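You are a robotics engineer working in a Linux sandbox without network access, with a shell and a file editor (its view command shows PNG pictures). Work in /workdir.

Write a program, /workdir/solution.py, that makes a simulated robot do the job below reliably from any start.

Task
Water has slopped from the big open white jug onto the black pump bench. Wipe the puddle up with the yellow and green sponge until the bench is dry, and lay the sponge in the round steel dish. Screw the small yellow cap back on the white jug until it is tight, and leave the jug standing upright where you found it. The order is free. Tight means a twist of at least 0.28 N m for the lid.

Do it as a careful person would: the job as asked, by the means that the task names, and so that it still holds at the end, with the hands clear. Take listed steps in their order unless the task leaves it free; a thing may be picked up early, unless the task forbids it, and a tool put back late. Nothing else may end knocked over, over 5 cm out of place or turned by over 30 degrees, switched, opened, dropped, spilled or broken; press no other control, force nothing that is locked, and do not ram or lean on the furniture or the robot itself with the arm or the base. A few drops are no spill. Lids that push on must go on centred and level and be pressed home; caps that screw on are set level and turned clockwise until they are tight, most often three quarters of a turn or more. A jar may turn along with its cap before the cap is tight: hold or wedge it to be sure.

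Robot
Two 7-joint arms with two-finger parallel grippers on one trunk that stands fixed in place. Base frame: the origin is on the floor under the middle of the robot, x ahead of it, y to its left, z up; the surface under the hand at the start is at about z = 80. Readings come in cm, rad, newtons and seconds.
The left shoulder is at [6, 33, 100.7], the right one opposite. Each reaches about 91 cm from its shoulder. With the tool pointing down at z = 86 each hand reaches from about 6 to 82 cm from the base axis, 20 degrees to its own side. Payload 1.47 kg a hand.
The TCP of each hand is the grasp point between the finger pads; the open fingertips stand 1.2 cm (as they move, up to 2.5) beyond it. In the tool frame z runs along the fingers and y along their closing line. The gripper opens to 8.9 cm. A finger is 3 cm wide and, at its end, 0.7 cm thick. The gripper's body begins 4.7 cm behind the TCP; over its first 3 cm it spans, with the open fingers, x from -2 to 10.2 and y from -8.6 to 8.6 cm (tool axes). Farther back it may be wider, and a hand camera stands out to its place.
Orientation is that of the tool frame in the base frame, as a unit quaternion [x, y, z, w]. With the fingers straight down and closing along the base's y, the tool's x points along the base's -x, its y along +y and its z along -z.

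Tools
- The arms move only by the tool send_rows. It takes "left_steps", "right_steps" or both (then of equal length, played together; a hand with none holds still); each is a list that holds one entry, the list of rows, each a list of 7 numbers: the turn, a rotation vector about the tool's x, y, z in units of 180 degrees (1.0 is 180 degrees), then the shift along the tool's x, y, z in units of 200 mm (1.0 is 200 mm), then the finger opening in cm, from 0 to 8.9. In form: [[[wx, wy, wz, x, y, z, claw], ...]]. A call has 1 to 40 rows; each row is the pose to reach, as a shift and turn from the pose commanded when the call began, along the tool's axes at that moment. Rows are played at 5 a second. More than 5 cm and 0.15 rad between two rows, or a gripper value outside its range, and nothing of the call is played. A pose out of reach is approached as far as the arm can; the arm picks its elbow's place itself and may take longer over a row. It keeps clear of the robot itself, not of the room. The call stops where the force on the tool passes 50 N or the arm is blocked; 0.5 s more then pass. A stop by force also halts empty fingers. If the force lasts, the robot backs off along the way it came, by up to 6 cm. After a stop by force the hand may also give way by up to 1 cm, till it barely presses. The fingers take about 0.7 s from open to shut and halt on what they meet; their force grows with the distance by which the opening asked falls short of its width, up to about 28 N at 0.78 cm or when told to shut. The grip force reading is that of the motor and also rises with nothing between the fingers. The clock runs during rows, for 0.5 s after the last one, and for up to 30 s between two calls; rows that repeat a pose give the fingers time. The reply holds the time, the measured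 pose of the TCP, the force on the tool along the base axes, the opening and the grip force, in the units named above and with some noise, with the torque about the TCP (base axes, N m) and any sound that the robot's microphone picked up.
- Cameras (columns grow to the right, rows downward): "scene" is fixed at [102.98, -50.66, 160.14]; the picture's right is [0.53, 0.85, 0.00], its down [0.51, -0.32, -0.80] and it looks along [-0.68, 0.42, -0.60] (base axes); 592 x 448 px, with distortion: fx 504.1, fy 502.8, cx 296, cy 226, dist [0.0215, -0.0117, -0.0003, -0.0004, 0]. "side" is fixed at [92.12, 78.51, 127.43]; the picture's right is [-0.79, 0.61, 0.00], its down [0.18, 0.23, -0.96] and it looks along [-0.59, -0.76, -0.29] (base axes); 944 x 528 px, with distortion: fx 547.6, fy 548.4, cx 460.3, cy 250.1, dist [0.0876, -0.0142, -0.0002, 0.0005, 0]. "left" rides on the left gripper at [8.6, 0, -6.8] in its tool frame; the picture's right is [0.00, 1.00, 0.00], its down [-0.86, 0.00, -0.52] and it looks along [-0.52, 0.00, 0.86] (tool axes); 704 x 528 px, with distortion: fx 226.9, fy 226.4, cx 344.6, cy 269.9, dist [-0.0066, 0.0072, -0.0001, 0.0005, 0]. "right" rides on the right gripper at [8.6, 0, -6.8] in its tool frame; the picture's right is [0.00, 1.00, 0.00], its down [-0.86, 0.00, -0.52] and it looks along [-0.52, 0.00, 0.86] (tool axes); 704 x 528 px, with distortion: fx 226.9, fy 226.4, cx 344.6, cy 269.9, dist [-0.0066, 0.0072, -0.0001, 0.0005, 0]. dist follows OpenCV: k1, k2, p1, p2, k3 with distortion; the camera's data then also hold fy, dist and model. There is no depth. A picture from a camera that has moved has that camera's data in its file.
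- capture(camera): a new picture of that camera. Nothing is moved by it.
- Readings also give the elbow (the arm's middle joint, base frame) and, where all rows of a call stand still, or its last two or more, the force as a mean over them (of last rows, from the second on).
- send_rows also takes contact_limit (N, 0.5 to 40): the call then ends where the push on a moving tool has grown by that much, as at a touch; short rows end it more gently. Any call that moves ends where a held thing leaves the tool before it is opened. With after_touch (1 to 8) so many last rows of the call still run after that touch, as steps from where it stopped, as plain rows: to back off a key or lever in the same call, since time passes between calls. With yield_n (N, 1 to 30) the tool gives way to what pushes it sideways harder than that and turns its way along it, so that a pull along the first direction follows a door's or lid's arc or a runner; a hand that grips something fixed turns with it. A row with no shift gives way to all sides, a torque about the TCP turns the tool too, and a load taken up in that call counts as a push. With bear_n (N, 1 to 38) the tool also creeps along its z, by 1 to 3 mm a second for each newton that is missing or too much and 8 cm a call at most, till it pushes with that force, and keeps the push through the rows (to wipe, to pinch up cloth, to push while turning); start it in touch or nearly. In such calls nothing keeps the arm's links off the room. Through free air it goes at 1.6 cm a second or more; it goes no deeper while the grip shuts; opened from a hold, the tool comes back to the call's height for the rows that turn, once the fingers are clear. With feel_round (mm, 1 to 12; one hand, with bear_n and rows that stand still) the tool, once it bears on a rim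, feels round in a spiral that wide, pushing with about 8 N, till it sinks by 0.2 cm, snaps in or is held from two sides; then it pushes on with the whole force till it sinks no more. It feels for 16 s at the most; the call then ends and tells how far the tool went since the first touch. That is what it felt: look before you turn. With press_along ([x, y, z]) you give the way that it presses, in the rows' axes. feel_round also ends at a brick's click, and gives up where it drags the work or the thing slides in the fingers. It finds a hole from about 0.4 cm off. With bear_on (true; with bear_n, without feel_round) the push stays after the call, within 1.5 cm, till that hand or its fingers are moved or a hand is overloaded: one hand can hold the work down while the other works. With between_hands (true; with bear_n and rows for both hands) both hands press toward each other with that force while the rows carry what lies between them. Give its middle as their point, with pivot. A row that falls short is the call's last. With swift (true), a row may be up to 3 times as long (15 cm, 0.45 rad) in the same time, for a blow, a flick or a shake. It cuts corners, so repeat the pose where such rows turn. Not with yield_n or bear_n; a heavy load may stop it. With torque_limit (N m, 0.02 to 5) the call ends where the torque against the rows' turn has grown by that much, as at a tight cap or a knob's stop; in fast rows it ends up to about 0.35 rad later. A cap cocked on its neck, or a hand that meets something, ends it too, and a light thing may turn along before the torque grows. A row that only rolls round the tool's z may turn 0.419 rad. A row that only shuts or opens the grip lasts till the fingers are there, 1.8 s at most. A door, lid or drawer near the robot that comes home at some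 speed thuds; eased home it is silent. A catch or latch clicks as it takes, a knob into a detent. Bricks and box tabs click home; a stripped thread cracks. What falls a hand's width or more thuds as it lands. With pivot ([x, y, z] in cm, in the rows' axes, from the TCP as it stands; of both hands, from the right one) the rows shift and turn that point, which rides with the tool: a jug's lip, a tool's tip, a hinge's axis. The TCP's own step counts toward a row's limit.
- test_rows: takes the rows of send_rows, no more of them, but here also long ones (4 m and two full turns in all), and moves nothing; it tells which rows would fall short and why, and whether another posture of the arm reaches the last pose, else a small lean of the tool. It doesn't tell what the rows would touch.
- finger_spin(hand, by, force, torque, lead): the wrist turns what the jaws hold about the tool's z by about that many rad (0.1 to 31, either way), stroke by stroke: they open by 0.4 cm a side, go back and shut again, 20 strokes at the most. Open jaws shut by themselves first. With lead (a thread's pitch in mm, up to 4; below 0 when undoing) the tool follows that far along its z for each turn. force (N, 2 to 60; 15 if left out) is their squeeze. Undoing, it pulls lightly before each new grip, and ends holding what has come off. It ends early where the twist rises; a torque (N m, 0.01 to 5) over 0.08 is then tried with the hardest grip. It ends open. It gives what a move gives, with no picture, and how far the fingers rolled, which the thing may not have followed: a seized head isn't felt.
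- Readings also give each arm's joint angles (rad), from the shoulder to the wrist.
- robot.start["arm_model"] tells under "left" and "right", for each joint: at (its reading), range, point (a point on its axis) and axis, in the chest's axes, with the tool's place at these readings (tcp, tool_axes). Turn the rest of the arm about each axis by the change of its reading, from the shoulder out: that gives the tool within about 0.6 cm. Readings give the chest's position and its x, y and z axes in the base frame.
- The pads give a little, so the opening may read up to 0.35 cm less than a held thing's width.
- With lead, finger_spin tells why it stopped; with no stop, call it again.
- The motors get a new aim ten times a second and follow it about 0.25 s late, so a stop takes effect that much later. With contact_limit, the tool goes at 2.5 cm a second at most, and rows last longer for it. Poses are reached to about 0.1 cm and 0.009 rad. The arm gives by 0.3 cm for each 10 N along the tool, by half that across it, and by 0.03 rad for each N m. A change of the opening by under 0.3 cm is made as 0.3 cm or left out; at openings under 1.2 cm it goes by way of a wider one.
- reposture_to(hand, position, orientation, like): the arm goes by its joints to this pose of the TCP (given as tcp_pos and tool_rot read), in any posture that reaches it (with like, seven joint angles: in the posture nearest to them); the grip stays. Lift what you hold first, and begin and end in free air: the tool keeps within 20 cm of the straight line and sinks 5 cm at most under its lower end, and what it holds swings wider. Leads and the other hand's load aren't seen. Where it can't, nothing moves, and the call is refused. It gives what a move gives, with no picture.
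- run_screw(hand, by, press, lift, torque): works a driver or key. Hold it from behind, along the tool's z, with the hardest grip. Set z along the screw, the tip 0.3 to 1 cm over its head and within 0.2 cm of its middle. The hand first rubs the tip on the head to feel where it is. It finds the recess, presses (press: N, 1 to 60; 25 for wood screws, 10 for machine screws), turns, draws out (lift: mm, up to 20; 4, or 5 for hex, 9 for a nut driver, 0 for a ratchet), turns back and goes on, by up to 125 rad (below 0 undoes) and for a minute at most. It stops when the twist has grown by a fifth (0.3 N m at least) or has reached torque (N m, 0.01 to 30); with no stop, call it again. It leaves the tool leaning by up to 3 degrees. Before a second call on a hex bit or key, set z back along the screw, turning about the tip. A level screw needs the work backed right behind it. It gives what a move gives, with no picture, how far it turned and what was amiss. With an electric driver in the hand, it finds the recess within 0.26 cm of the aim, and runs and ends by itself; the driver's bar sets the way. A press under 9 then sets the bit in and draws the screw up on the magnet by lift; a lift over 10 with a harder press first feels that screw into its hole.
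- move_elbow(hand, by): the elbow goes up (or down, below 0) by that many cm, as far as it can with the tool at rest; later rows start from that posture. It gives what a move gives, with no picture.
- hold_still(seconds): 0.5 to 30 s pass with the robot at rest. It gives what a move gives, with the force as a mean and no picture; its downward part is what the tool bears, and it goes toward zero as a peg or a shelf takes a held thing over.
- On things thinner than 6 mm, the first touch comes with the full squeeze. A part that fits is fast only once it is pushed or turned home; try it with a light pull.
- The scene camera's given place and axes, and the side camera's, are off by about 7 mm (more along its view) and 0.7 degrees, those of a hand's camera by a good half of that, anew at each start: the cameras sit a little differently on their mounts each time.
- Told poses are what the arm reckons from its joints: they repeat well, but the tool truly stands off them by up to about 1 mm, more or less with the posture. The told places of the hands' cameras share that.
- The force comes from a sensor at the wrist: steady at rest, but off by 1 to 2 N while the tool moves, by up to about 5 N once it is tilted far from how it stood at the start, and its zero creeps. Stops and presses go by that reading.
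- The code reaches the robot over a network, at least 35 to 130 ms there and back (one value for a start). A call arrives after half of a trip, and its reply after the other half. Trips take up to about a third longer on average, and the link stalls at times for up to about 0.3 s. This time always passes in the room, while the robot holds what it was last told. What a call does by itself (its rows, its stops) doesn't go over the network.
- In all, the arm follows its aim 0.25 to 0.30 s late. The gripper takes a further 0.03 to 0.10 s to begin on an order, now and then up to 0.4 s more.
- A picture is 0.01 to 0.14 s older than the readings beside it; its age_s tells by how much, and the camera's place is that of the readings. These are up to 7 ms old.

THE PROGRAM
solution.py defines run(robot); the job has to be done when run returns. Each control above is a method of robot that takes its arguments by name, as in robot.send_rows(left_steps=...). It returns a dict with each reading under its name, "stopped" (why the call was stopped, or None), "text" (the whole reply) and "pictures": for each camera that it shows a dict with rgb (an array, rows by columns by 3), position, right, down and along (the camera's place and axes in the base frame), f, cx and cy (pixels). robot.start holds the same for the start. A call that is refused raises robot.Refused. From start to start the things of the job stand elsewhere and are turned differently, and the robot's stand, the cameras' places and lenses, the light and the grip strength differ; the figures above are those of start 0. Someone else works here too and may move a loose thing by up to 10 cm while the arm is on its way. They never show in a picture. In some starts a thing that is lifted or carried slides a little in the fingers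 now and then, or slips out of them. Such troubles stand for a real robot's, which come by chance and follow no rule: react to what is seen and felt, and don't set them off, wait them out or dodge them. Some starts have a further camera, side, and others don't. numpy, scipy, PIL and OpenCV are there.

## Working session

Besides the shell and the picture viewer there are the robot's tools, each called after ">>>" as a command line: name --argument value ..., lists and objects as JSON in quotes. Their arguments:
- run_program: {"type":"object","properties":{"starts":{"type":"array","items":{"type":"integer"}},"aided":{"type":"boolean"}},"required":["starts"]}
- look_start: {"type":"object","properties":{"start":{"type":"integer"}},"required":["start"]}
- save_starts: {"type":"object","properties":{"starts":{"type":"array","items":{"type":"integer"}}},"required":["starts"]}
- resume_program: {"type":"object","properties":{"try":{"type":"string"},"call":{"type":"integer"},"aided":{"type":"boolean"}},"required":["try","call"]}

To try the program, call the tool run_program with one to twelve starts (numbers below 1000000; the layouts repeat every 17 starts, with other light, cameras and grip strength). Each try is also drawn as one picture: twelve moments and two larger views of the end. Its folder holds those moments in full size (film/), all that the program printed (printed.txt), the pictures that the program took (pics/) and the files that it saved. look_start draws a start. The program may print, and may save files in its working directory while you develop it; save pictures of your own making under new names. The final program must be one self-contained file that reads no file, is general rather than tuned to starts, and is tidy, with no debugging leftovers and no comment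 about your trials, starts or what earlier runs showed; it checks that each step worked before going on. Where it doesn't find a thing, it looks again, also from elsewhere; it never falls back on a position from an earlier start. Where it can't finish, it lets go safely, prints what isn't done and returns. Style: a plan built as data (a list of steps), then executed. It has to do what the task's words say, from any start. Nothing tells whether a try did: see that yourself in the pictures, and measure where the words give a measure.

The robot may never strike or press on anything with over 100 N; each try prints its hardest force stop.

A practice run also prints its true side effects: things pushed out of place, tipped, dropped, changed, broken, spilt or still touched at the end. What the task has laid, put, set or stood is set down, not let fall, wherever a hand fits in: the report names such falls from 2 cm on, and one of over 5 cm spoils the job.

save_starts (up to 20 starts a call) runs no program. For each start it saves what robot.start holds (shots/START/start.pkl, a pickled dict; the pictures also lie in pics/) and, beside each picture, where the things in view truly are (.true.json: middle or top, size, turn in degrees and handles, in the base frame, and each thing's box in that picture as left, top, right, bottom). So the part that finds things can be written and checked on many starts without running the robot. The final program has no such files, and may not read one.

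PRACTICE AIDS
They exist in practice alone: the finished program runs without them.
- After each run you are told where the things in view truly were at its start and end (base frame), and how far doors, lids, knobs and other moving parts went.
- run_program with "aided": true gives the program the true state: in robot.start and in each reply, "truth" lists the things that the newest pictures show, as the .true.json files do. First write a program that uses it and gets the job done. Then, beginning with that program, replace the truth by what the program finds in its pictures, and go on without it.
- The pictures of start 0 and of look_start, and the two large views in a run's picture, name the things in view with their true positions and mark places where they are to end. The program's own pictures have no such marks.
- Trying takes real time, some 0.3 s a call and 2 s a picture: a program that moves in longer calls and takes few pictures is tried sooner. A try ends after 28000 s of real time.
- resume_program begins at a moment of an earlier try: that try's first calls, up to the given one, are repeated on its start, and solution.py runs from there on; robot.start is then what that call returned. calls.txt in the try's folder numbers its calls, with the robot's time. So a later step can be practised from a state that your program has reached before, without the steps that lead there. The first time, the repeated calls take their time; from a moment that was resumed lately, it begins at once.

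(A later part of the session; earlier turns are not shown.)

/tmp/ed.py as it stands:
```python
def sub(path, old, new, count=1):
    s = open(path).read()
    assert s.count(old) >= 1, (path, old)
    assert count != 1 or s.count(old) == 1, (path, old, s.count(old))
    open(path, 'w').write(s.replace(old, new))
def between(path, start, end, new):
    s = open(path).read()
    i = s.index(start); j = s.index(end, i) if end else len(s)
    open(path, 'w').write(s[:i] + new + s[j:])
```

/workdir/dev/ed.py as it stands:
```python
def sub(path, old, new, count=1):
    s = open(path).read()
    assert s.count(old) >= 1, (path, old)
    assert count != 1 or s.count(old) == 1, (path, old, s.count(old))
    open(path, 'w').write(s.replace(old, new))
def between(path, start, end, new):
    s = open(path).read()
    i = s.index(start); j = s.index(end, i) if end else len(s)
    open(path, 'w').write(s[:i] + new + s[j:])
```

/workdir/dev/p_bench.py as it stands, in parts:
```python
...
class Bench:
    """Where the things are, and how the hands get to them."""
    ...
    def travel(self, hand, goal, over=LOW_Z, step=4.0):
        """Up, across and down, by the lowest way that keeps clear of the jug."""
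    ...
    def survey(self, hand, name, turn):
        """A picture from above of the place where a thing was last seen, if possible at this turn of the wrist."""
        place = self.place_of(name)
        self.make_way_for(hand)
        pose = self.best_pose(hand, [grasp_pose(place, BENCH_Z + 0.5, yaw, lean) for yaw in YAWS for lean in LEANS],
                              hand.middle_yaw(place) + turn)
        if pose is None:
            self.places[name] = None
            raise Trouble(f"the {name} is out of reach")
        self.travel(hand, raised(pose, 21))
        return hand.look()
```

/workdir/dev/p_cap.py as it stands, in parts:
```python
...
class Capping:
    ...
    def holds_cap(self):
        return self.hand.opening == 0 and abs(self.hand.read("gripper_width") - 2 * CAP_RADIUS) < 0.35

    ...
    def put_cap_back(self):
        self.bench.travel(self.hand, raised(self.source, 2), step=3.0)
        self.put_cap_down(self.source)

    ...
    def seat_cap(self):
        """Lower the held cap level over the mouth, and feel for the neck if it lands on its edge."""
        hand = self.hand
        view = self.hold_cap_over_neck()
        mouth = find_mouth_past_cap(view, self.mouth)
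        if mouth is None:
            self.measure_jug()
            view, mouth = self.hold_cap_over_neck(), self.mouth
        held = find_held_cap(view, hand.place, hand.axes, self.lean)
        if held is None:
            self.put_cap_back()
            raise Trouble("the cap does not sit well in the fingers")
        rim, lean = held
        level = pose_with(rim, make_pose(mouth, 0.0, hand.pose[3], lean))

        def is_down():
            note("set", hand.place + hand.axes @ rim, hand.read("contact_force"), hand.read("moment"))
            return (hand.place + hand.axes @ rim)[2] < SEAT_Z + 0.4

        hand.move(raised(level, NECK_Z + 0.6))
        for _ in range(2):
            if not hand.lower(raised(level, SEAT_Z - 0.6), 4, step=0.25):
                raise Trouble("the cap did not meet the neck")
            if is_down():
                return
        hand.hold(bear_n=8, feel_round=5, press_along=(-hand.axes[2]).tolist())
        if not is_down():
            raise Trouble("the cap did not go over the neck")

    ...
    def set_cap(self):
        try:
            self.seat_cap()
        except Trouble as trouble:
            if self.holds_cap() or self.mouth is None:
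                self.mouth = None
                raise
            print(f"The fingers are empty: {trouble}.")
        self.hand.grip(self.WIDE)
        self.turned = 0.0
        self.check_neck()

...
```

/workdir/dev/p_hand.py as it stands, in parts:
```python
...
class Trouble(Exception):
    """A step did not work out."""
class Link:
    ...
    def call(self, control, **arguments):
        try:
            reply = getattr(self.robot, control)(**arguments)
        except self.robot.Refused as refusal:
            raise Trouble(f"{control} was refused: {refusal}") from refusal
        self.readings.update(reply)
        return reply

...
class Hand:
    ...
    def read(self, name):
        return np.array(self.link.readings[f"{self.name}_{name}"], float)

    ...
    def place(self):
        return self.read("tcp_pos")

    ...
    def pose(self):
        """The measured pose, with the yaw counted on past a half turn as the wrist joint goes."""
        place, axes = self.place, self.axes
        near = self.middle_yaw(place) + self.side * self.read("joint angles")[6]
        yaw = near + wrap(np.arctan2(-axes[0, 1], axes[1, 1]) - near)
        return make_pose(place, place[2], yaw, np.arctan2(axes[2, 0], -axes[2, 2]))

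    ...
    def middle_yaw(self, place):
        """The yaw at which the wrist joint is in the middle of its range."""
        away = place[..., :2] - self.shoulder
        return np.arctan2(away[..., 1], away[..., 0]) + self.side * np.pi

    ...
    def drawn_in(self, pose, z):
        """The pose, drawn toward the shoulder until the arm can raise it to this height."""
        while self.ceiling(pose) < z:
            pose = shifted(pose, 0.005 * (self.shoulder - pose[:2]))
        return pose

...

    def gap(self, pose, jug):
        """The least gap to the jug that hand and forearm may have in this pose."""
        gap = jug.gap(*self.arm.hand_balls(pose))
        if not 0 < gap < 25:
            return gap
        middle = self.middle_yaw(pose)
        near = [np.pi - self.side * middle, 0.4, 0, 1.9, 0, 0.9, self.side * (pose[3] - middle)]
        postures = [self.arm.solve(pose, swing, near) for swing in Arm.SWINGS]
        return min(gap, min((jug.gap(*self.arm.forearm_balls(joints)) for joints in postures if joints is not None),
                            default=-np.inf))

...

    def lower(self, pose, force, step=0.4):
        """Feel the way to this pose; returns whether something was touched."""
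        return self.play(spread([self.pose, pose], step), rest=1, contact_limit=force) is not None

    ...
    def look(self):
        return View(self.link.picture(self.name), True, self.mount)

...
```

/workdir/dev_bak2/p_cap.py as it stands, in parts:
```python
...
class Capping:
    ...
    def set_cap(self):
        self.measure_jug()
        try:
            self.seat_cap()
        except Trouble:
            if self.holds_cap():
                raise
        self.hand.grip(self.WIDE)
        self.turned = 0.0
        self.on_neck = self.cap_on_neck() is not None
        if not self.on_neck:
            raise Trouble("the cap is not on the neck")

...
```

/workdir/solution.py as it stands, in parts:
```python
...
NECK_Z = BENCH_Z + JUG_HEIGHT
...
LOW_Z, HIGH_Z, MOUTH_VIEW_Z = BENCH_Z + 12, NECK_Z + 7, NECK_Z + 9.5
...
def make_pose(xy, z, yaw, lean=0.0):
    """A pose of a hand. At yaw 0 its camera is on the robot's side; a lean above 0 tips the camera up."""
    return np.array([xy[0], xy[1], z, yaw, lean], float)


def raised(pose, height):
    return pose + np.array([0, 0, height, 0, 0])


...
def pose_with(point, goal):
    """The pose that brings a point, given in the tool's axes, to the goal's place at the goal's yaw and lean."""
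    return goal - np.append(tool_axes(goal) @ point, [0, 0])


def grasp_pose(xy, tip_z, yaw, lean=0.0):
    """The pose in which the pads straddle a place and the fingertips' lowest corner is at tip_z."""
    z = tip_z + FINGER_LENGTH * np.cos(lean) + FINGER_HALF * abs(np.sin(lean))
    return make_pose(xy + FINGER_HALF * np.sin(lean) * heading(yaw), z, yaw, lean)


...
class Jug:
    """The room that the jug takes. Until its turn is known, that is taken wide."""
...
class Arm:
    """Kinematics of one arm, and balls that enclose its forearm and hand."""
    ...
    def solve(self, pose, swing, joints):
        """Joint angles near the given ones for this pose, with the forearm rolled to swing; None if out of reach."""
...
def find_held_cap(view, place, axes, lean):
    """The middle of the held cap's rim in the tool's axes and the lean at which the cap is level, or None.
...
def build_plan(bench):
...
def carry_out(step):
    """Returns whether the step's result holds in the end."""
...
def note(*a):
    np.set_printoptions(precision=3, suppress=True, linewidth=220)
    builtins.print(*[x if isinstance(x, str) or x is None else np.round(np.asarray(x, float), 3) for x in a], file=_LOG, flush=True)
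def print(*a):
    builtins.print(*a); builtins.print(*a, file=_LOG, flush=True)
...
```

```bash
cd /workdir && cat dev/p_wipe.py dev/p_job.py dev/p_dbg.py
```

```text
# ---------------------------------------------------------------- wiping

class Wiping:
    """The left hand's work."""

    SQUEEZE, PUSH = 4.6, 5.0
    TOUCH_Z = BENCH_Z + SPONGE_TIP_HEIGHT + FINGER_LENGTH

    def __init__(self, bench):
        self.bench, self.hand = bench, bench.left
        self.puddle = self.wet = self.clutter = self.source = None
        self.dry = self.laid = False

    def knows_puddle(self):
        return self.puddle is not None

    def sponge_offset(self):
        """How far along the tool's x the held sponge's middle lies, or None if the fingers are empty."""
        hand = self.hand
        return find_held_sponge(hand.look(), hand.place, hand.axes) if hand.opening == self.SQUEEZE else None

    def holds_sponge(self):
        return self.sponge_offset() is not None

    def with_sponge_at(self, xy, z, yaw, offset):
        return self.hand.drawn_in(make_pose(xy + offset * heading(yaw), z, yaw), z)

    def outline_puddle(self):
        bench, hand, views = self.bench, self.hand, []
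        near = bench.place_of("puddle")
        bench.make_way_for(hand)
        for z, turn, aside in ((BENCH_Z + 30, 0.0, -6.0), (BENCH_Z + 18, 0.9, 2.0)):
            yaw = hand.home_yaw(near) + turn
            bench.travel(hand, hand.drawn_in(make_pose(near + aside * heading(yaw), z, yaw), z))
            views.append(hand.look())
        hand.calibrate(views, near)
        puddle = find_puddle(views[-1], near)
        centre = bench.found("puddle", None if puddle is None else puddle.mean(axis=0))
        clutter, sponge = find_clutter(views[0], centre), bench.places["sponge"]
        clutter = clutter[cKDTree(puddle).query(clutter)[0] > 1.5]
        self.clutter = clutter if sponge is None else clutter[np.linalg.norm(clutter - sponge, axis=1) > 7]
        self.puddle = self.wet = puddle
        note("puddle", centre, len(puddle) * 0.04)

    def grasp_for(self, sponge, along, floor=0.0):
        """The upright pose in which to take the sponge across its width, or None."""
        poses = [grasp_pose(sponge, BENCH_Z + max(floor, SPONGE_TIP_HEIGHT), yaw) for yaw in (along, along + np.pi)]
        return self.bench.best_pose(self.hand, poses, self.hand.home_yaw(sponge))

    def slide_sponge(self, sponge, along, clutter):
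        """Draw the sponge by its top, in the puddle's general direction, to where it can be grasped."""
        bench, hand = self.bench, self.hand
        clutter = clutter[box_distance(clutter, sponge, along, SPONGE_HALF) > 1.6]
        toward = np.arctan2(*(bench.place_of("puddle") - sponge)[::-1])
        shifts = [length * heading(toward + aside) for length in (4, 6, 8, 11, 14) for aside in np.linspace(-1.2, 1.2, 9)]

        def cost(shift):
            swept = box_distance(clutter, sponge + np.linspace(0.3, 1, 4)[:, None, None] * shift, along, SPONGE_HALF)
            return np.linalg.norm(shift) - shift @ heading(toward) / 4 - 3 * swept.min(initial=1.0)

        for shift in sorted(shifts, key=cost):
            if all(self.grasp_for(sponge + share * shift, along) is not None for share in (0.6, 1.0)):
                break
        else:
            raise Trouble("there is no place to which to draw the sponge")
        poses = [grasp_pose(sponge, BENCH_Z + SPONGE_HEIGHT - 0.5, yaw, lean) for yaw in YAWS for lean in LEANS]
        press = bench.best_pose(hand, poses, hand.pose[3])
        if press is None:
            raise Trouble("the sponge is out of reach")
        note("slide", shift, press)
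        hand.opening = 3.0
        bench.travel(hand, raised(press, 2.5))
        hand.lower(raised(press, -0.8), 4)
        hand.move(shifted(hand.pose, shift), 1.0)
        hand.rise(LOW_Z)
        bench.places["sponge"] = sponge + shift

    def pick_sponge(self):
        bench, hand = self.bench, self.hand
        hand.opening = OPEN
        view = bench.survey(hand, "sponge", -hand.WRIST_RANGE)
        for _ in range(5):
            sponge, along, floor = find_sponge(view, bench.places["sponge"]) or (None, None, None)
            grasp = self.grasp_for(bench.found("sponge", sponge), along, floor)
            if grasp is None:
                self.slide_sponge(sponge, along, find_clutter(view, sponge))
                hand.opening = OPEN
                view = bench.survey(hand, "sponge", -hand.WRIST_RANGE)
            elif np.all(np.abs(hand.pose - raised(grasp, 7)) < [1.5, 1.5, 1.5, 0.2, 0.1]):
                break
            else:
                bench.travel(hand, raised(grasp, 7), over=grasp[2] + 7)
                view = hand.look()
        else:
            raise Trouble("the sponge does not stay in one place")
        note("sponge grasp", grasp, hand.gap(grasp, bench.jug))
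        hand.move(raised(grasp, 2.8))
        if hand.lower(grasp, 4) and hand.place[2] > grasp[2] + 1.0:
            raise Trouble("the fingers met something on the way down to the sponge")
        hand.grip(self.SQUEEZE)
        note("width", hand.read("gripper_width"), hand.read("gripper_force"), hand.place, hand.read("joint angles"))
        self.source, bench.places["sponge"] = grasp, None
        hand.rise(LOW_Z)

    def strokes(self, yaw):
        """Corners of a path that sweeps the sponge's long side over all that is wet, twice."""
        local = turned(self.wet, -yaw)
        middle, half = (local.max(axis=0) + local.min(axis=0)) / 2, np.ptp(local, axis=0) / 2
        half = np.maximum(half - [3.0, 0.0], [0.3, 2.5])
        corners = turned(middle + half * np.array([[-1, -1], [-1, 1], [1, 1], [1, -1]]), yaw)
        nearest = np.linalg.norm(corners - self.hand.shoulder, axis=1).argmin()
        return corners[(nearest + np.arange(9)) % 4]

    def look_past_sponge(self, place, z):
        """A picture from over a place, with the held sponge to one side of it."""
        hand = self.hand
        pose = self.bench.best_pose(hand, [make_pose(place + 7 * heading(yaw), z, yaw) for yaw in YAWS], hand.pose[3],
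                                    lambda pose: min(hand.ceiling(pose) - z, 0))
        if pose is None:
            raise Trouble("there is no pose from which to look")
        self.bench.travel(hand, pose, step=3.0)
        return hand.look()

    def wipe(self):
        bench, hand = self.bench, self.hand
        centre = self.wet.mean(axis=0)

        def room(pose):
            half = np.abs(turned(self.wet - centre, -pose[3])).max(axis=0) + [1.5, 5.0]
            return box_distance(self.clutter, centre, pose[3], half).min(initial=2.0)

        pose = bench.best_pose(hand, [make_pose(centre, self.TOUCH_Z, yaw) for yaw in YAWS], hand.home_yaw(centre), room)
        if pose is None:
            raise Trouble("the puddle is out of reach")
        yaw, corners = pose[3], self.strokes(pose[3])
        note("wipe yaw", yaw, room(pose))
        bench.travel(hand, make_pose(corners[0], self.TOUCH_Z + 4, yaw), step=3.0)
        offset = self.sponge_offset()
        if offset is None:
            raise Trouble("the sponge is not in the fingers")
        hand.move(self.with_sponge_at(corners[0], self.TOUCH_Z + 2, yaw, offset))
        hand.lower(self.with_sponge_at(corners[0], self.TOUCH_Z - 0.4, yaw, offset), 3, step=0.3)
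        note("touch", hand.place)
        for corner in corners[1:]:
            stroke = spread([hand.pose, self.with_sponge_at(corner, hand.place[2], yaw, offset)], 1.0)
            stopped = hand.play(stroke, bear_n=self.PUSH)
            note("wipe", hand.place, hand.read("contact_force"))
            if stopped:
                raise Trouble(f"the stroke was stopped: {stopped}")
        remains = find_remains(self.look_past_sponge(self.puddle.mean(axis=0), BENCH_Z + 16), self.puddle)
        self.dry = len(remains) == 0
        if not self.dry:
            self.wet = remains
            raise Trouble("the bench is not dry yet")

    def lay_sponge(self):
        bench, hand = self.bench, self.hand
        dish = bench.place_of("dish")
        dish = bench.found("dish", find_dish(self.look_past_sponge(dish, BENCH_Z + 22), dish))
        for _ in range(3):
            bench.travel(hand, make_pose(dish, BENCH_Z + 13, hand.home_yaw(dish)), step=3.0)
            view = hand.look()
            aim, dish = dish, bench.found("dish", find_dish(view, dish))
            if np.linalg.norm(dish - aim) < 1.5:
                break
        else:
            raise Trouble("the dish does not stay in one place")
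        offset, yaw = find_held_sponge(view, hand.place, hand.axes), hand.pose[3]
        if offset is None:
            raise Trouble("the sponge is not in the fingers")
        hand.move(self.with_sponge_at(dish, self.TOUCH_Z + DISH_HEIGHT + 1.5, yaw, offset))
        hand.lower(self.with_sponge_at(dish, self.TOUCH_Z + DISH_FLOOR - 0.5, yaw, offset), 2.5)
        note("dish touch", hand.place)
        if hand.place[2] > self.TOUCH_Z + DISH_HEIGHT - 0.5:
            raise Trouble("the sponge met the dish's rim")
        hand.grip(7.5)
        hand.rise(BENCH_Z + 20)
        view = hand.look()
        sponge, _, floor = find_sponge(view, dish) or (None, None, None)
        off_centre = np.linalg.norm(bench.found("sponge", sponge) - bench.found("dish", find_dish(view, dish)))
        self.laid = off_centre < 2.0 and floor < DISH_FLOOR + 1.2
        if not self.laid:
            raise Trouble("the sponge does not lie flat in the middle of the dish")

    def put_sponge_back(self):
        self.bench.travel(self.hand, raised(self.source, 3), step=3.0)
        self.hand.lower(raised(self.source, -0.4), 2.5)
        self.hand.grip(7.5)


# ---------------------------------------------------------------- the plan

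@dataclass
class Step:
    """act is repeated until done holds, each time after the steps whose results it needs."""
    aim: str
    hand: Hand
    act: Callable[[], None]
    done: Callable[[], bool]
    needs: tuple = ()
    tries: int = 6


def build_plan(bench):
    cap, wipe, left, right = Capping(bench), Wiping(bench), bench.left, bench.right
    measure_jug = Step("measure the jug", right, cap.measure_jug, cap.knows_jug)
    pick_cap = Step("pick up the cap", right, cap.pick_cap, cap.holds_cap, (measure_jug,), tries=8)
    turn_cap = Step("hold the cap open side down", right, cap.turn_cap_upright, cap.holds_cap_upright, (pick_cap,))
    set_cap = Step("set the cap on the neck", right, cap.set_cap, lambda: cap.on_neck, (measure_jug, turn_cap))
    outline_puddle = Step("outline the puddle", left, wipe.outline_puddle, wipe.knows_puddle)
    pick_sponge = Step("pick up the sponge", left, wipe.pick_sponge, wipe.holds_sponge, tries=8)
    return [
        measure_jug,
        pick_cap,
        turn_cap,
        set_cap,
        Step("screw the cap tight on the jug", right, cap.screw_cap, lambda: cap.tight, (set_cap,)),
        Step("free the right hand", right, cap.put_cap_back, lambda: not cap.holds_cap(), tries=2),
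        Step("draw the right hand back", right, lambda: bench.park(right), lambda: bench.is_parked(right), tries=2),
        outline_puddle,
        pick_sponge,
        Step("wipe the bench dry", left, wipe.wipe, lambda: wipe.dry, (outline_puddle, pick_sponge)),
        Step("lay the sponge in the dish", left, wipe.lay_sponge, lambda: wipe.laid, (pick_sponge,)),
        Step("free the left hand", left, wipe.put_sponge_back, lambda: not wipe.holds_sponge(), tries=2),
        Step("draw the left hand back", left, lambda: bench.park(left), lambda: bench.is_parked(left), tries=2),
    ]


def back_off(hand):
    """Straight up, clear of the bench or of the jug's neck."""
    try:
        hand.rise(max(LOW_Z, min(hand.place[2] + 8, HIGH_Z)))
    except Trouble as trouble:
        print(f"Could not back off: {trouble}.")


def carry_out(step):
    """Returns whether the step's result holds in the end."""
    while not step.done():
        if step.tries == 0 or not all(map(carry_out, step.needs)):
            return False
        step.tries -= 1
        note("==", step.aim, step.hand.link.readings["clock"])
        try:
            step.act()
        except Trouble as trouble:
            print(f"Trouble while trying to {step.aim}: {trouble}.")
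            back_off(step.hand)
    return True


def run(robot):
    undone = [step.aim for step in build_plan(Bench(robot)) if not carry_out(step)]
    print(f"Not done: {'; '.join(undone)}." if undone else "The jug is capped, the bench dry and the sponge in the dish.")


import builtins, time as _time
_LOG = open("log.txt", "w")
def note(*a):
    np.set_printoptions(precision=3, suppress=True, linewidth=220)
    builtins.print(*[x if isinstance(x, str) or x is None else np.round(np.asarray(x, float), 3) for x in a], file=_LOG, flush=True)
def print(*a):
    builtins.print(*a); builtins.print(*a, file=_LOG, flush=True)
_call = Link.call
_count = [0]
_last = {}
def call(self, control, **arguments):
    reply = _call(self, control, **arguments)
    _count[0] += 1
    if control == "capture":
        T = [(t["name"][:6], t["centre"], t.get("yaw"), t.get("tilt")) for t in reply.get("truth", []) if t["name"] in ("lid", "sponge", "water jug", "steel parts dish")]
        new = [t for t in T if _last.get(t[0]) != t]
        _last.update({t[0]: t for t in T})
        h = arguments["camera"]
        inh = []
        if h in ("left", "right"):
            p = np.array(self.readings[h + "_tcp_pos"]); A = Rotation.from_quat(self.readings[h + "_tool_rot"]).as_matrix()
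            for t in T:
                if t[0] in ("lid", "sponge") and np.linalg.norm(p - t[1]) < 4:
                    inh = ["INHAND", np.round((t[1] - p) @ A, 2).tolist(), t[3]]
                    new = [n for n in new if n is not t]
        builtins.print(f"  [{_count[0]}] pic {h}", self.readings.get(h + "_tcp_pos"), *new, *inh, file=_LOG, flush=True)
    else:
        extra = [l for l in reply["text"].splitlines() if "sound" in l.lower() or "hear" in l.lower() or "feel_round" in arguments and not l.startswith(("left", "right", "chest", "clock"))]
        if reply["stopped"] or extra:
            builtins.print(f"  [{_count[0]}] t={reply['clock']}", str(reply["stopped"]).split(";")[0][:150], *extra, file=_LOG, flush=True)
    return reply
Link.call = call
```

```bash
cd /workdir && cat dev/e12.py && cat dev/x.sh && cat runs/023_start55/log.txt | cut -c1-220 | head -80 && ls runs | tail -20
```

```text
# experiment: every thing is believed to be 10 cm from where it is; the jug once more after it has been measured
_rng = np.random.default_rng()
def run(robot):
    bench = Bench(robot)
    for name in ("cap", "sponge", "dish", "jug"):
        if bench.places[name] is not None:
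            shift = 10 * heading(_rng.uniform(0, 7))
            bench.places[name] = bench.places[name] + shift
            note("OFFSET", name, shift)
    bench.jug = Jug(bench.places["jug"])
    plan = build_plan(bench)
    cap = plan[1].act.__self__
    undone = []
    for k, step in enumerate(plan):
        if k == 3 and cap.mouth is not None:
            shift = _rng.uniform(1, 10) * heading(_rng.uniform(0, 7))
            note("OFFSET mouth", shift)
            cap.mouth = bench.places["jug"] = bench.jug.centre = cap.mouth + shift
        if not carry_out(step):
            undone.append(step.aim)
    print("Not done", undone)
#!/bin/sh
# build with an experiment file that overrides run()
cd /workdir; ./build.sh >/dev/null; cat dev/$1 >> solution.py; python -m py_compile solution.py
OFFSET cap [-8.307 -5.567]
OFFSET sponge [ 5.316 -8.47 ]
OFFSET dish [ 9.409 -3.386]
OFFSET jug [ 6.869 -7.267]
== measure the jug 0.0
  [3] pic right [56.19, -45.47, 116.29] ('sponge', [53.3, -14.2, 81.6], None, None) ('steel ', [55.4, 41.7, 82.1], 131.0, 0) ('water ', [51.7, -30.0, 93.4], -10.0, 0) ('lid', [62.0, -19.0, 81.1], 90.0, 0)
mouth [ 51.91  -30.302] 0.76 1.905 0.389
Trouble while trying to measure the jug: the jug is not to be seen where it was.
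== measure the jug 6.3
  [5] pic scene None
  [7] pic left [37.95, 13.96, 124.06]
  [10] pic right [37.96, -21.91, 124.06]
looked for jug [ 49.6 -29.6]
  [13] pic right [50.3, -38.29, 116.26]
mouth [ 51.986 -30.074] 1.0 2.083 0.847
  [15] pic right [52.58, -38.6, 116.31]
mouth [ 51.994 -30.072] 1.0 2.034 1.0
  [17] pic right [51.38, -21.47, 116.2]
mouth [ 51.588 -29.782] 1.0 2.026 0.958
jug [ 51.791 -29.927] 2.292
== pick up the cap 28.3
Trouble while trying to pick up the cap: the cap is out of reach.
== pick up the cap 28.3
  [19] pic scene None
  [21] pic left [38.02, 14.04, 124.07]
  [24] pic right [37.96, -22.0, 123.94]
looked for cap [ 61.6 -18.4]
  [27] pic right [61.88, -18.15, 103.99]
cap [ 62.048 -19.223] 2.486 1.0
cap grasp [ 62.554 -18.931  83.153  -2.618  -0.4  ] 1.269 3.14
  [29] t=52.7 stopped in row 4 (right hand): the arm was blocked
Trouble while trying to pick up the cap: the right hand did not reach [ 62.6 -18.9  89.7]: stopped in row 4 (right hand): the arm was blocked; the commanded pose is now the measured one.
== pick up the cap 54.6
  [33] pic right [62.44, -19.03, 103.81] ('water ', [51.8, -29.9, 93.4], -9.0, 0)
cap [ 61.972 -19.244] 2.487 1.0
cap grasp [ 62.478 -18.952  83.153  -2.618  -0.4  ] 1.133 3.064
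  [35] t=59.8 stopped in row 7 (right hand): the arm was blocked
Trouble while trying to pick up the cap: the right hand did not reach [ 62.5 -19.   89.7]: stopped in row 7 (right hand): the arm was blocked; the commanded pose is now the measured one.
== pick up the cap 61.9
  [40] pic right [62.27, -18.96, 97.94]
cap [ 62.001 -19.232] 2.462 1.0
cap grasp [ 62.507 -18.94   83.153  -2.618  -0.4  ] 1.216 3.094
  [41] t=65.5 stopped in row 4 (right hand): the arm was blocked (forearm on something outside)
Trouble while trying to pick up the cap: the right hand did not reach [ 62.5 -18.9  89.7]: stopped in row 4 (right hand): the arm was blocked (forearm on something outside); the commanded pose is now the measured one.
Could not back off: the right hand did not reach [ 62.5 -19.   99. ]: None.
== pick up the cap 67.3
  [45] pic right [61.94, -18.69, 104.25] ('water ', [51.9, -30.0, 93.4], -9.0, 0)
cap [ 62.221 -19.115] 2.418 1.0
cap grasp [ 62.221 -18.715  83.067  -1.571  -0.27 ] 1.5 2.412
  [47] pic right [62.21, -18.63, 89.52]
mount right [-0.095 -0.291 -0.004 -0.004 -0.007  0.006]
cap [ 62.07  -18.995] 2.437 1.0
hollow 0.017
  [49] t=76.0 stopped in row 6 (right hand): the arm was blocked (forearm on something outside)
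Trouble while trying to pick up the cap: the hand met something on the way down to the cap.
== pick up the cap 77.7
  [52] pic right [62.09, -18.61, 104.11]
cap [ 62.044 -18.983] 2.43 1.0
cap grasp [ 62.044 -18.583  83.067  -1.571  -0.27 ] 1.5 2.426
  [54] pic right [62.08, -18.63, 89.56]
mount right [-0.094 -0.286 -0.023 -0.004 -0.006  0.005]
cap [ 62.078 -18.963] 2.439 1.0
hollow 0.012
  [56] t=85.7 stopped in row 6 (right hand): the arm was blocked (forearm on something outside)
Trouble while trying to pick up the cap: the hand met something on the way down to the cap.
== pick up the cap 87.3
  [59] pic right [62.41, -18.78, 104.06]
cap [ 62.038 -18.974] 2.466 1.0
cap grasp [ 62.384 -18.774  83.067  -2.618  -0.27 ] 1.269 2.431
  [61] pic right [62.35, -18.77, 89.64]
mount right [-0.183 -0.271  0.028 -0.003 -0.004  0.004]
cap [ 62.029 -18.969] 2.437 1.0
hollow 0.11
  [63] t=97.4 stopped in row 6 (right hand): the arm was blocked (forearm on something outside)
Trouble while trying to pick up the cap: the hand met something on the way down to the cap.
== pick up the cap 99.0
  [66] pic right [62.33, -18.79, 104.08]
cap [ 62.01  -18.944] 2.465 1.0
cap grasp [ 62.356 -18.744  83.067  -2.618  -0.27 ] 1.216 2.445
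  [68] pic right [62.4, -18.75, 89.58]
020_start38
020_start39
020_start40
020_start41
020_start42
020_start43
020_start44
021_start38
022_start43
023_start32
023_start45
023_start46
023_start47
023_start48
023_start49
023_start50
023_start51
023_start52
023_start55
024_start55
```

```bash
cd /workdir && cat runs/023_start55/calls.txt | cut -c1-200 | head -50; cat dev/e13.py; cat dev/sm.py
```

```text
1 2.8 s send_rows
2 6.3 s send_rows
3 6.4 s capture
4 9.1 s send_rows
5 9.2 s capture
6 11.6 s send_rows
7 11.7 s capture
8 14.2 s send_rows
9 16.4 s send_rows
10 16.5 s capture
11 18.8 s send_rows
12 21.1 s send_rows
13 21.2 s capture
14 22.5 s send_rows
15 22.6 s capture
16 28.3 s send_rows
17 28.4 s capture
18 35.3 s send_rows
19 35.4 s capture
20 37.9 s send_rows
21 38.0 s capture
22 40.4 s send_rows
23 42.7 s send_rows
24 42.8 s capture
25 45.1 s send_rows
26 49.8 s send_rows
27 49.9 s capture
28 51.4 s send_rows
29 52.7 s send_rows
30 53.8 s send_rows
31 54.6 s send_rows
32 56.2 s send_rows
33 56.3 s capture
34 57.8 s send_rows
35 59.8 s send_rows
36 61.0 s send_rows
37 61.9 s send_rows
38 62.8 s send_rows
39 63.6 s send_rows
40 63.7 s capture
41 65.5 s send_rows
42 66.5 s send_rows
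43 67.3 s send_rows
44 70.1 s send_rows
45 70.2 s capture
46 72.3 s send_rows
47 72.4 s capture
48 74.3 s send_rows
49 76.0 s send_rows
50 77.7 s send_rows

def run(robot):
    def show(r, what):
        print(what, r["clock"], r["right_tcp_pos"], r["right_joint angles"], r["right_elbow"], r["stopped"], r["right_tool_rot"])
    show(robot.start, "start")
    for by in (10, 30, 30, -5, 30):
        try:
            r = robot.move_elbow(hand="right", by=by)
            show(r, by)
            print(r["text"][:300].splitlines()[:2])
        except robot.Refused as e:
            print("refused", by, e)
import sys,glob,re
def nums(s): return [float(x) for x in re.findall(r'-?\d+\.?\d*',s)]
for run in sorted(glob.glob(f'runs/{sys.argv[1]}_*'),key=lambda r:int(r.split('start')[1])):
    L=open(f'{run}/log.txt').read().splitlines()
    tw=[nums(l) for l in L if l.startswith('twist')]
    held=[nums(l) for l in L if l.startswith('held [')]
    felt=[l for l in L if 'since the first touch' in l]
    sp=[nums(l)[-1] for l in L if l.startswith('held sponge')]
    rem=[l[8:] for l in L if l.startswith('remains')]
    print(run[5:],'tw',tw[-1][:2] if tw else None,'held',held[-1] if held else None,'felt',[nums(f.split('touch:')[1])[:3] for f in felt],'sp %.1f-%.1f'%(min(sp),max(sp)) if sp else '',rem)
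    for l in L:
        if l.startswith(('Trouble','Not done','Could','looked')) or 'left the tool' in l or 'thud' in l: print('     ',l[:170])
```

```bash
cd /workdir && cat runs/024_start55/log.txt | cut -c1-260; cat runs/024_start55/printed.txt | cut -c1-260 | head -30
```

```text
start 49.8 [61.88, -18.14, 103.99] [3.014, -1.045, -1.628, 0.714, -1.192, 2.201, -0.068] [31.98, -31.01, 115.1] None [0.93, 0.34, -0.13, 0.048]
10 51.0 [61.87, -18.22, 103.96] [3.026, -0.942, -1.911, 0.74, -0.942, 2.101, -0.112] [31.09, -30.9, 116.49] None [0.93, 0.34, -0.13, 0.048]
['clock: 51.0', 'left_tcp_pos: [29.96, 37.96, 121.91]']
30 52.0 [61.86, -18.17, 103.96] [3.047, -0.894, -2.051, 0.754, -0.826, 2.058, -0.14] [30.72, -30.59, 117.21] None [0.93, 0.34, -0.13, 0.048]
['clock: 52.0', 'left_tcp_pos: [29.95, 38.0, 121.95]']
30 53.0 [61.86, -18.16, 103.98] [3.047, -0.894, -2.049, 0.754, -0.827, 2.058, -0.14] [30.71, -30.71, 117.19] None [0.93, 0.34, -0.129, 0.048]
['clock: 53.0', 'left_tcp_pos: [29.95, 38.0, 121.95]']
-5 54.6 [61.85, -18.09, 103.97] [3.046, -1.218, -1.155, 0.714, -1.653, 2.379, -0.037] [33.11, -30.81, 112.81] None [0.93, 0.34, -0.128, 0.048]
['clock: 54.6', 'left_tcp_pos: [29.96, 38.0, 121.95]']
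30 56.3 [61.86, -18.17, 104.02] [3.046, -0.894, -2.046, 0.756, -0.827, 2.058, -0.138] [30.72, -30.7, 117.2] None [0.93, 0.34, -0.129, 0.048]
['clock: 56.3', 'left_tcp_pos: [29.95, 37.99, 121.95]']
start 49.8 [61.88, -18.14, 103.99] [3.014, -1.045, -1.628, 0.714, -1.192, 2.201, -0.068] [31.98, -31.01, 115.1] None [0.93, 0.34, -0.13, 0.048]
10 51.0 [61.87, -18.22, 103.96] [3.026, -0.942, -1.911, 0.74, -0.942, 2.101, -0.112] [31.09, -30.9, 116.49] None [0.93, 0.34, -0.13, 0.048]
['clock: 51.0', 'left_tcp_pos: [29.96, 37.96, 121.91]']
30 52.0 [61.86, -18.17, 103.96] [3.047, -0.894, -2.051, 0.754, -0.826, 2.058, -0.14] [30.72, -30.59, 117.21] None [0.93, 0.34, -0.13, 0.048]
['clock: 52.0', 'left_tcp_pos: [29.95, 38.0, 121.95]']
30 53.0 [61.86, -18.16, 103.98] [3.047, -0.894, -2.049, 0.754, -0.827, 2.058, -0.14] [30.71, -30.71, 117.19] None [0.93, 0.34, -0.129, 0.048]
['clock: 53.0', 'left_tcp_pos: [29.95, 38.0, 121.95]']
-5 54.6 [61.85, -18.09, 103.97] [3.046, -1.218, -1.155, 0.714, -1.653, 2.379, -0.037] [33.11, -30.81, 112.81] None [0.93, 0.34, -0.128, 0.048]
['clock: 54.6', 'left_tcp_pos: [29.96, 38.0, 121.95]']
30 56.3 [61.86, -18.17, 104.02] [3.046, -0.894, -2.046, 0.756, -0.827, 2.058, -0.138] [30.72, -30.7, 117.2] None [0.93, 0.34, -0.129, 0.048]
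['clock: 56.3', 'left_tcp_pos: [29.95, 37.99, 121.95]']
```

```bash
cd /workdir && cat runs/023_start45/log.txt | cut -c1-220 | sed -n 1,120p
```

```text
OFFSET cap [-3.436  9.391]
OFFSET sponge [ 1.154 -9.933]
OFFSET dish [-2.541 -9.672]
OFFSET jug [9.843 1.765]
== measure the jug 0.0
  [3] pic right [52.67, -63.34, 116.2] ('sponge', [40.2, -22.9, 81.6], None, None) ('steel ', [44.2, 19.2, 82.1], 72.0, 0) ('water ', [47.4, -56.5, 93.4], 14.0, 0)
mouth [ 47.922 -56.322] 1.0 1.837 0.458
Trouble while trying to measure the jug: the jug is not to be seen where it was.
== measure the jug 7.5
  [5] pic scene None
  [7] pic left [37.98, 13.96, 123.97]
  [10] pic right [37.93, -21.91, 123.87] ('lid', [52.0, -24.0, 81.1], 90.0, 0)
looked for jug [ 46.  -58.4]
  [13] pic right [41.42, -65.65, 116.23]
mouth [ 47.558 -56.45 ] 1.0 2.038 0.903
  [15] pic right [43.3, -63.94, 116.36]
mouth [ 47.588 -56.404] 1.0 1.983 1.0
  [17] pic right [51.81, -48.88, 116.27]
mouth [ 47.066 -56.487] 1.0 1.976 1.0
jug [ 47.327 -56.445] 18.335
== pick up the cap 30.9
  [19] pic right [48.21, -14.18, 103.89]
cap [ 51.844 -23.406] 2.437 1.0
cap grasp [ 51.844 -23.406  82.75   -1.396   0.   ] 1.5 15.463
  [21] pic right [51.89, -23.43, 89.26]
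mount right [-0.325  0.184 -0.314 -0.009  0.004  0.   ]
cap [ 51.874 -24.   ] 2.441 1.0
hollow -0.042
width 4.75 27.3 [ 51.92 -24.01  82.78] [ 1.337  0.517 -1.194  2.194  0.651  0.855 -2.012]
OFFSET mouth [-8.439  3.216]
== set the cap on the neck 47.8
  [27] pic right [38.78, -53.23, 111.87] INHAND [0.03, 0.02, 1.67] 0
arc [0.11  0.273] 0.342 0.003
  [29] pic right [34.43, -60.52, 116.29] INHAND [0.06, 0.04, 1.69] 0
mouth [ 47.196 -56.409] 0.973 1.842 0.347
Trouble while trying to set the cap on the neck: the jug is not to be seen where it was.
== measure the jug 53.6
  [31] pic scene None ('lid', [28.1, -40.0, 122.6], 135.0, 0)
  [33] pic left [46.01, 41.99, 118.12]
  [36] pic right [46.03, -64.03, 118.97] INHAND [-0.01, 0.07, 1.57] 0
looked for jug [ 45.2 -56.8]
  [39] pic right [40.64, -64.29, 116.25] INHAND [0.03, 0.05, 1.55] 0
mouth [ 47.536 -56.432] 1.0 2.034 0.917
  [41] pic right [43.31, -63.91, 116.35] INHAND [-0.0, -0.01, 1.55] 0
mouth [ 47.57  -56.393] 1.0 1.984 1.0
  [43] pic right [51.82, -48.9, 116.27] INHAND [-0.04, -0.07, 0.87] 0
mouth [ 47.098 -56.549] 1.0 1.978 1.0
jug [ 47.334 -56.471] 20.626
== set the cap on the neck 77.2
  [45] pic right [47.29, -56.43, 111.88] INHAND [-0.08, -0.08, 0.18] 0
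arc [ 0.015 -0.098] 0.021 0.057
held [-0.728 -0.057 -1.254  0.641] 1.088
  [47] t=82.4 stopped in row 3 (right hand): the force on the tool changed by as much as was asked
set [ 47.398 -56.597 107.284] [-0.8 -0.9  0.1] [ 0.06 -0.03 -0.01]
  [48] t=83.5 stopped in row 3 (right hand): the force on the tool changed by as much as was asked
set [ 47.398 -56.597 107.284] [-1.  -0.9  0.1] [ 0.04 -0.07  0.03]
  [49] t=91.9 stopped in row 3 (right hand): it sank and bears again, or is held from two sides the right tool went since the first touch: [-0.44, -0.24, 0.0] stopped in row 3 (right hand): it sank and bears again, or is
set [ 46.962 -56.818 107.284] [ 0.7 -3.6  1.1] [-0.03 -0.11  0.05]
Trouble while trying to set the cap on the neck: the cap did not go over the neck.
== measure the jug 93.4
  [52] pic right [51.52, -49.04, 116.28] INHAND [-0.07, -0.05, 0.18] 0
mouth [ 47.094 -56.535] 1.0 1.977 0.986
  [54] pic right [42.86, -63.97, 116.29] INHAND [0.08, 0.0, -0.71] 0
mouth [ 47.59  -56.403] 1.0 1.991 0.944
jug [ 47.342 -56.469] 20.626
== set the cap on the neck 101.2
  [56] pic right [47.34, -56.45, 111.86] INHAND [0.07, 0.03, -0.74] 0
arc [-0.098  0.049] 0.017 0.081
held [-1.295 -0.106  1.226 -0.693] 0.407
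Trouble while trying to set the cap on the neck: the cap did not meet the neck.
== measure the jug 110.0
  [61] pic right [43.08, -64.0, 116.28] INHAND [0.01, 0.02, -1.32] 0
mouth [ 47.585 -56.411] 1.0 1.988 1.0
  [63] pic right [51.8, -48.81, 116.29] INHAND [-0.0, 0.01, -1.31] 0
mouth [ 47.101 -56.511] 1.0 1.975 1.0
jug [ 47.343 -56.461] 18.335
== set the cap on the neck 117.9
  [65] pic right [47.26, -56.49, 111.86] INHAND [-0.02, -0.05, -1.24] 0
arc [ 0.001 -0.126] 0.012 0.058
held [-6.807  0.294  3.972 -2.425] 0.792
  [66] t=122.9 stopped in row 12 (right hand): the force on the tool passed its limit at 55 N (the readings are from after the stop)
Trouble while trying to set the cap on the neck: the right hand did not reach [ 48.  -56.1  97.9]: stopped in row 12 (right hand): the force on the tool passed its limit at 55 N (the readings are from after the stop); th
== measure the jug 124.6
  [69] pic right [51.63, -48.96, 116.31] ('water ', [47.7, -56.7, 93.4], 10.0, 0) INHAND [-1.7, -0.03, -0.89] 81
mouth [ 47.396 -56.695] 1.0 1.988 1.0
  [71] pic right [43.12, -64.2, 116.29] INHAND [-1.63, -0.01, -0.8] 81
mouth [ 47.901 -56.567] 1.0 1.991 0.986
jug [ 47.648 -56.631] 13.751
== set the cap on the neck 133.6
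  [73] pic right [47.64, -56.52, 111.95] INHAND [-1.7, -0.05, -0.85] 82
arc [-0.081  0.054] 0.017 0.078
held [-0.886  1.246 -1.294 -1.684] 3.204
  [76] t=144.9 stopped in row 10 (right hand): the force on the tool changed by as much as was asked
put down -0.39
The fingers are empty: the cap does not sit well in the fingers.
  [81] pic right [47.69, -56.67, 114.0] ('lid', [52.9, -25.2, 82.4], 10.0, 90)
Trouble while trying to set the cap on the neck: the cap is not on the neck.
== pick up the cap 153.9
  [83] pic right [51.98, -23.96, 103.78]
cap [ 52.384 -25.1  ] 2.512 0.264
Trouble while trying to pick up the cap: the cap is not to be seen where it was.
== pick up the cap 159.4
  [86] pic scene None
  [88] pic left [38.0, 14.01, 123.98]
  [91] pic right [37.94, -21.91, 123.95]
looked for cap [ 53.2 -25.2]
  [94] pic right [53.28, -25.24, 103.76]
cap [ 52.504 -25.188] 2.493 0.25
Trouble while trying to pick up the cap: the cap is not to be seen where it was.
== pick up the cap 180.6
  [97] pic scene None
  [99] pic left [45.97, 42.09, 118.0]
  [102] pic right [45.95, -63.98, 118.96]
looked for cap [ 52.8 -24.4]
  [105] pic right [52.74, -24.21, 103.9]
cap [ 52.967 -25.091] 2.568 0.278
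Trouble while trying to pick up the cap: the cap is not to be seen where it was.
== pick up the cap 205.4
  [108] pic scene None
  [110] pic left [51.95, 15.89, 114.15]
```

```bash
cd /workdir && cp -r dev dev_bak4 && cat > /tmp/edit1.py <<'EOF'
import sys; sys.path.insert(0,'dev')
from ed import sub
sub('dev/p_hand.py','''        middle = self.middle_yaw(pose)
        near = [np.pi - self.side * middle, 0.4, 0, 1.9, 0, 0.9, self.side * (pose[3] - middle)]
        postures = [self.arm.solve(pose, swing, near) for swing in Arm.SWINGS]
''','''        postures = [self.arm.solve(pose, swing, self.usual_joints(pose)) for swing in Arm.SWINGS]
''')
sub('dev/p_hand.py','''    def gap(self, pose, jug):
''','''    def usual_joints(self, pose):
        """Rough joint angles for this pose with the elbow up."""
        middle = self.middle_yaw(pose)
        return [np.pi - self.side * middle, 0.4, 0.0, 1.9, 0.0, 0.9, self.side * (pose[3] - middle)]

    def has_elbow_up(self):
        joints = self.read("joint angles")
        return abs(joints[2]) < 1.6 and -0.45 < joints[4] < 1.15

    def gap(self, pose, jug):
''')
sub('dev/p_hand.py','''    def lower(self, pose, force, step=0.4):
''','''    def bring_elbow_up(self):
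        self.link.call("reposture_to", hand=self.name, position=self.place.tolist(), orientation=self.read("tool_rot").tolist(),
                       like=list(map(float, self.usual_joints(self.pose))))

    def lower(self, pose, force, step=0.4):
''')
sub('dev/p_bench.py','''        self.travel(hand, raised(pose, 21))
        return hand.look()
''','''        self.travel(hand, raised(pose, 21))
        note("posture", hand.read("joint angles"), hand.read("elbow"))
        if not hand.has_elbow_up():
            self.travel(hand, hand.drawn_in(make_pose(place, NECK_Z + 15, pose[3]), NECK_Z + 18), over=HIGH_Z)
            hand.bring_elbow_up()
            note("repostured", hand.read("joint angles"), hand.read("elbow"), hand.link.readings["clock"])
            self.travel(hand, raised(pose, 21))
            note("posture", hand.read("joint angles"), hand.read("elbow"))
        return hand.look()
''')
sub('dev/p_cap.py','''        held = find_held_cap(view, hand.place, hand.axes, self.lean)
        if held is None:
            self.put_cap_back()
            raise Trouble("the cap does not sit well in the fingers")
        rim, lean = held
        level = pose_with(rim, make_pose(mouth, 0.0, hand.pose[3], lean))
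''','''        rim, lean = find_held_cap(view, hand.place, hand.axes, self.lean) or (None, None)
        level = None if rim is None else pose_with(rim, make_pose(mouth, 0.0, hand.pose[3], lean))
        if level is None or level[2] < grasp_pose(mouth, -1.2, 0.0, lean)[2]:  # the fingertips would meet the jug first
            self.put_cap_back()
            raise Trouble("the cap does not sit well in the fingers")
''')
sub('dev/p_cap.py','SEAT_Z - 0.6), 4, step=0.25','SEAT_Z - 1.3), 4, step=0.25')
sub('dev/p_cap.py','''            if self.holds_cap() or self.mouth is None:
                self.mouth = None
                raise
''','''            if self.holds_cap():
                self.mouth = None
            if self.mouth is None or self.bench.places["cap"] is not None:
                raise
''')
EOF
python /tmp/edit1.py && cat > dev/e14.py <<'EOF'

# experiment: fixed offsets as in 023_start55
def run(robot):
    bench = Bench(robot)
    for name, shift in (("cap", [-8.307,-5.567]), ("sponge", [5.316,-8.47]), ("dish", [9.409,-3.386]), ("jug", [6.869,-7.267])):
        if bench.places[name] is not None:
            bench.places[name] = bench.places[name] + np.array(shift)
    bench.jug = Jug(bench.places["jug"])
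    plan = build_plan(bench)
    print("Not done", [step.aim for step in plan if not carry_out(step)])
EOF
sh dev/x.sh e14.py && wc -l solution.py
```

```text
1494 solution.py
```

>>> run_program --starts '[55]' --aided true

```text
start 55: the program ran to its end; ended at 215 s after 118 calls; force stops 0; side effects: none; picture: runs/025_start55/film.png
truly, at the start (base frame, cm): sponge middle [53.3, -14.2, 81.6]; steel parts dish middle [55.4, 41.7, 82.1], turned 131.0 degrees; water jug middle [51.7, -30.0, 93.4], turned -10.0 degrees
truly, at the end (base frame, cm): sponge middle [55.5, 41.8, 83.0]; steel parts dish middle [55.4, 41.7, 82.1], turned 131.0 degrees; water jug middle [51.7, -30.0, 93.4], turned -10.0 degrees; lid middle [51.7, -30.0, 106.1], turned -175.0 degrees
truly, parts that move: pump outlet clamp screw turns from 0 (shut) to 720 (open) degrees: 630 at the start, 630 to 630 on the way, 630 at the end; gauge coupler first cam lever turns from 0 (shut) to 125 (open) degrees: 0 at the start, 0 to 0 on the way, 0 at the end; test valve lever turns from 0 (shut) to 90 (open) degrees: 0 at the start, 0 to 0 on the way, 0 at the end; gauge coupler second cam lever turns from 0 (shut) to 125 (open) degrees: 0 at the start, 0 to 0 on the way, 0 at the end; spare clamp screw turns from 0 (shut) to 720 (open) degrees: 0 at the start, 0 to 0 on the way, 0 at the end; dust cap second cam lever turns from 0 (shut) to 125 (open) degrees: -0 at the start, -0 to -0 on the way, -0 at the end; dust cap first cam lever turns from 0 (shut) to 125 (open) degrees: -0 at the start, -0 to -0 on the way, -0 at the end; gauge needle turns from 0 (shut) to 270 (open) degrees: 0 at the start, 0 to 0 on the way, 0 at the end
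Trouble while trying to measure the jug: the jug is not to be seen where it was.
Trouble while trying to pick up the cap: the cap is out of reach.
Trouble while trying to pick up the sponge: the sponge is out of reach.
Not done []
```

```bash
cd /workdir && cat runs/025_start55/log.txt | cut -c1-200 | head -90
```

```text
== measure the jug 0.0
  [3] pic right [56.21, -45.49, 116.28] ('sponge', [53.3, -14.2, 81.6], None, None) ('steel ', [55.4, 41.7, 82.1], 131.0, 0) ('water ', [51.7, -30.0, 93.4], -10.0, 0) ('lid', [62.0, -19.0, 81.1], 90.0
mouth [ 51.925 -30.285] 0.768 1.916 0.403
Trouble while trying to measure the jug: the jug is not to be seen where it was.
== measure the jug 6.3
  [5] pic scene None
  [7] pic left [38.01, 13.99, 123.9]
  [10] pic right [38.06, -21.96, 124.03]
looked for jug [ 49.6 -29.6]
  [13] pic right [50.3, -38.25, 116.29]
mouth [ 51.98  -30.083] 1.0 2.087 0.819
  [15] pic right [52.57, -38.68, 116.24]
mouth [ 51.984 -30.072] 1.0 2.028 1.0
  [17] pic right [51.32, -21.44, 116.36]
mouth [ 51.573 -29.787] 1.0 2.017 0.986
jug [ 51.778 -29.929] 2.292
== pick up the cap 28.3
Trouble while trying to pick up the cap: the cap is out of reach.
== pick up the cap 28.3
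  [19] pic scene None
  [21] pic left [37.99, 13.97, 123.97]
  [24] pic right [38.01, -21.93, 123.98]
looked for cap [ 61.6 -18.4]
posture [ 3.021 -1.044 -1.639  0.698 -1.187  2.199 -0.07 ] [ 31.89 -30.91 115.1 ]
repostured [ 0.281  0.089 -0.031  1.199  0.01   1.85  -0.442] [ 13.61 -31.02 129.4 ] 55.9
posture [ 0.319  0.691 -0.023  0.82  -0.096  1.878 -0.419] [ 27.6  -26.01 119.89]
  [30] pic right [61.89, -18.19, 104.06]
cap [ 62.056 -19.201] 2.482 1.0
cap grasp [ 62.402 -19.001  83.067  -2.618  -0.27 ] 1.387 2.247
  [32] pic right [62.42, -19.06, 89.59]
mount right [-0.153 -0.229  0.004 -0.003 -0.004  0.004]
cap [ 62.02  -18.958] 2.445 1.0
hollow 0.097
width 4.77 27.7 [ 62.37 -18.79  83.07] [ 0.29   0.735 -0.028  1.351 -0.044  1.319 -0.237]
== set the cap on the neck 68.1
  [38] pic right [52.2, -29.7, 112.15] INHAND [0.09, -0.0, 2.0] 1
arc [-0.056 -0.034] 0.015 0.086
held [ 0.062  0.023 -0.017 -0.019] 0.181
  [40] t=75.5 stopped in row 11 (right hand): the force on the tool changed by as much as was asked
set [ 51.772 -29.962 105.258] [0.2 0.2 0.3] [0.08 0.01 0.  ]
  [44] pic right [51.83, -29.91, 114.05] ('lid', [51.7, -30.0, 106.3], 87.0, 0)
cap [ 51.732 -29.955] 2.392 0.944
cap [ 51.732 -29.955] 2.392 0.944
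== screw the cap tight on the jug 82.8
  [46] pic right [51.82, -29.91, 114.06]
cap [ 51.732 -29.957] 2.391 0.903
cap [ 51.732 -29.957] 2.391 0.903
on neck [ 51.732 -29.957] [-0.046 -0.028]
twist 0.3 0.03 [ 51.76 -30.   107.85] [-2.7 -2.9 12.1]
twist 0.6 0.05 [ 51.76 -30.02 107.83] [-4.9 -2.6 12.2]
twist 0.9 0.0 [ 51.74 -30.03 107.83] [-5.4 -2.9 12.6]
twist 1.2 0.03 [ 51.71 -30.04 107.81] [-3.8 -3.5 12.6]
twist 1.5 0.03 [ 51.69 -30.04 107.79] [-4.1 -3.1 11. ]
twist 1.8 0.05 [ 51.68 -30.04 107.75] [-4.3 -2.7 10.9]
twist 2.1 0.05 [ 51.66 -30.03 107.73] [-4.8 -3.2 12.7]
twist 2.4 0.05 [ 51.65 -30.01 107.71] [-7.6 -4.1 12.8]
twist 2.7 0.05 [ 51.63 -29.98 107.69] [-7.6 -2.4 11.3]
twist 3.0 0.04 [ 51.63 -29.96 107.68] [-5.8 -1.8 12.3]
twist 3.3 0.05 [ 51.63 -29.93 107.66] [-5.  -2.1 12.2]
twist 3.6 0.05 [ 51.64 -29.9  107.65] [-4.6 -1.8 12.3]
twist 3.9 0.04 [ 51.66 -29.89 107.63] [-3.9 -1.4 10.7]
twist 4.2 0.02 [ 51.68 -29.88 107.61] [-4.9 -1.7 12.3]
twist 4.5 0.35 [ 51.71 -29.9  107.6 ] [-1.8 -2.  11.5]
twist 4.57 0.43 [ 51.71 -29.9  107.6 ] [-1.9 -2.1 11.3]
  [69] pic right [51.68, -29.9, 116.3] ('lid', [51.7, -30.0, 106.1], -175.0, 0)
cap [ 51.758 -30.088] 2.334 1.0
== draw the right hand back 123.6
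== outline the puddle 130.7
  [72] pic left [52.43, 5.41, 110.05]
  [74] pic left [59.82, 6.28, 97.96]
mount left [-0.087 -0.19  -0.145 -0.005 -0.005 -0.003]
puddle [58.686  4.589] 53.48
== pick up the sponge 136.5
Trouble while trying to pick up the sponge: the sponge is out of reach.
== pick up the sponge 138.4
  [77] pic scene None
  [79] pic left [37.79, 13.91, 123.93]
  [82] pic right [37.98, -21.91, 123.99]
looked for sponge [ 52.8 -14. ]
posture [ 0.709  0.778  0.164  0.845 -0.115  1.529  1.532] [ 23.91  16.59 117.91]
  [85] pic left [52.88, -13.96, 99.35]
sponge [ 53.281 -14.107] [9.427 6.438] 67.38 0.137 0.029
  [87] pic left [53.34, -14.08, 90.18]
sponge [ 53.245 -14.07 ] [9.447 6.362] 67.694 -0.081 0.103
sponge grasp [ 53.226 -14.119  83.2     4.323   0.   ] 3.485
width 4.85 6.8 [ 53.28 -14.22  83.44] [ 0.74   0.826  0.072  1.216 -0.059  1.096  1.998]
  [92] pic left [53.24, -14.21, 91.82] INHAND [0.03, 0.06, 2.12] None
held sponge [-3.5  4.7]
  [93] pic left [53.24, -14.21, 91.82] INHAND [0.03, 0.06, 2.12] None
held sponge [-3.4  4.9]
```

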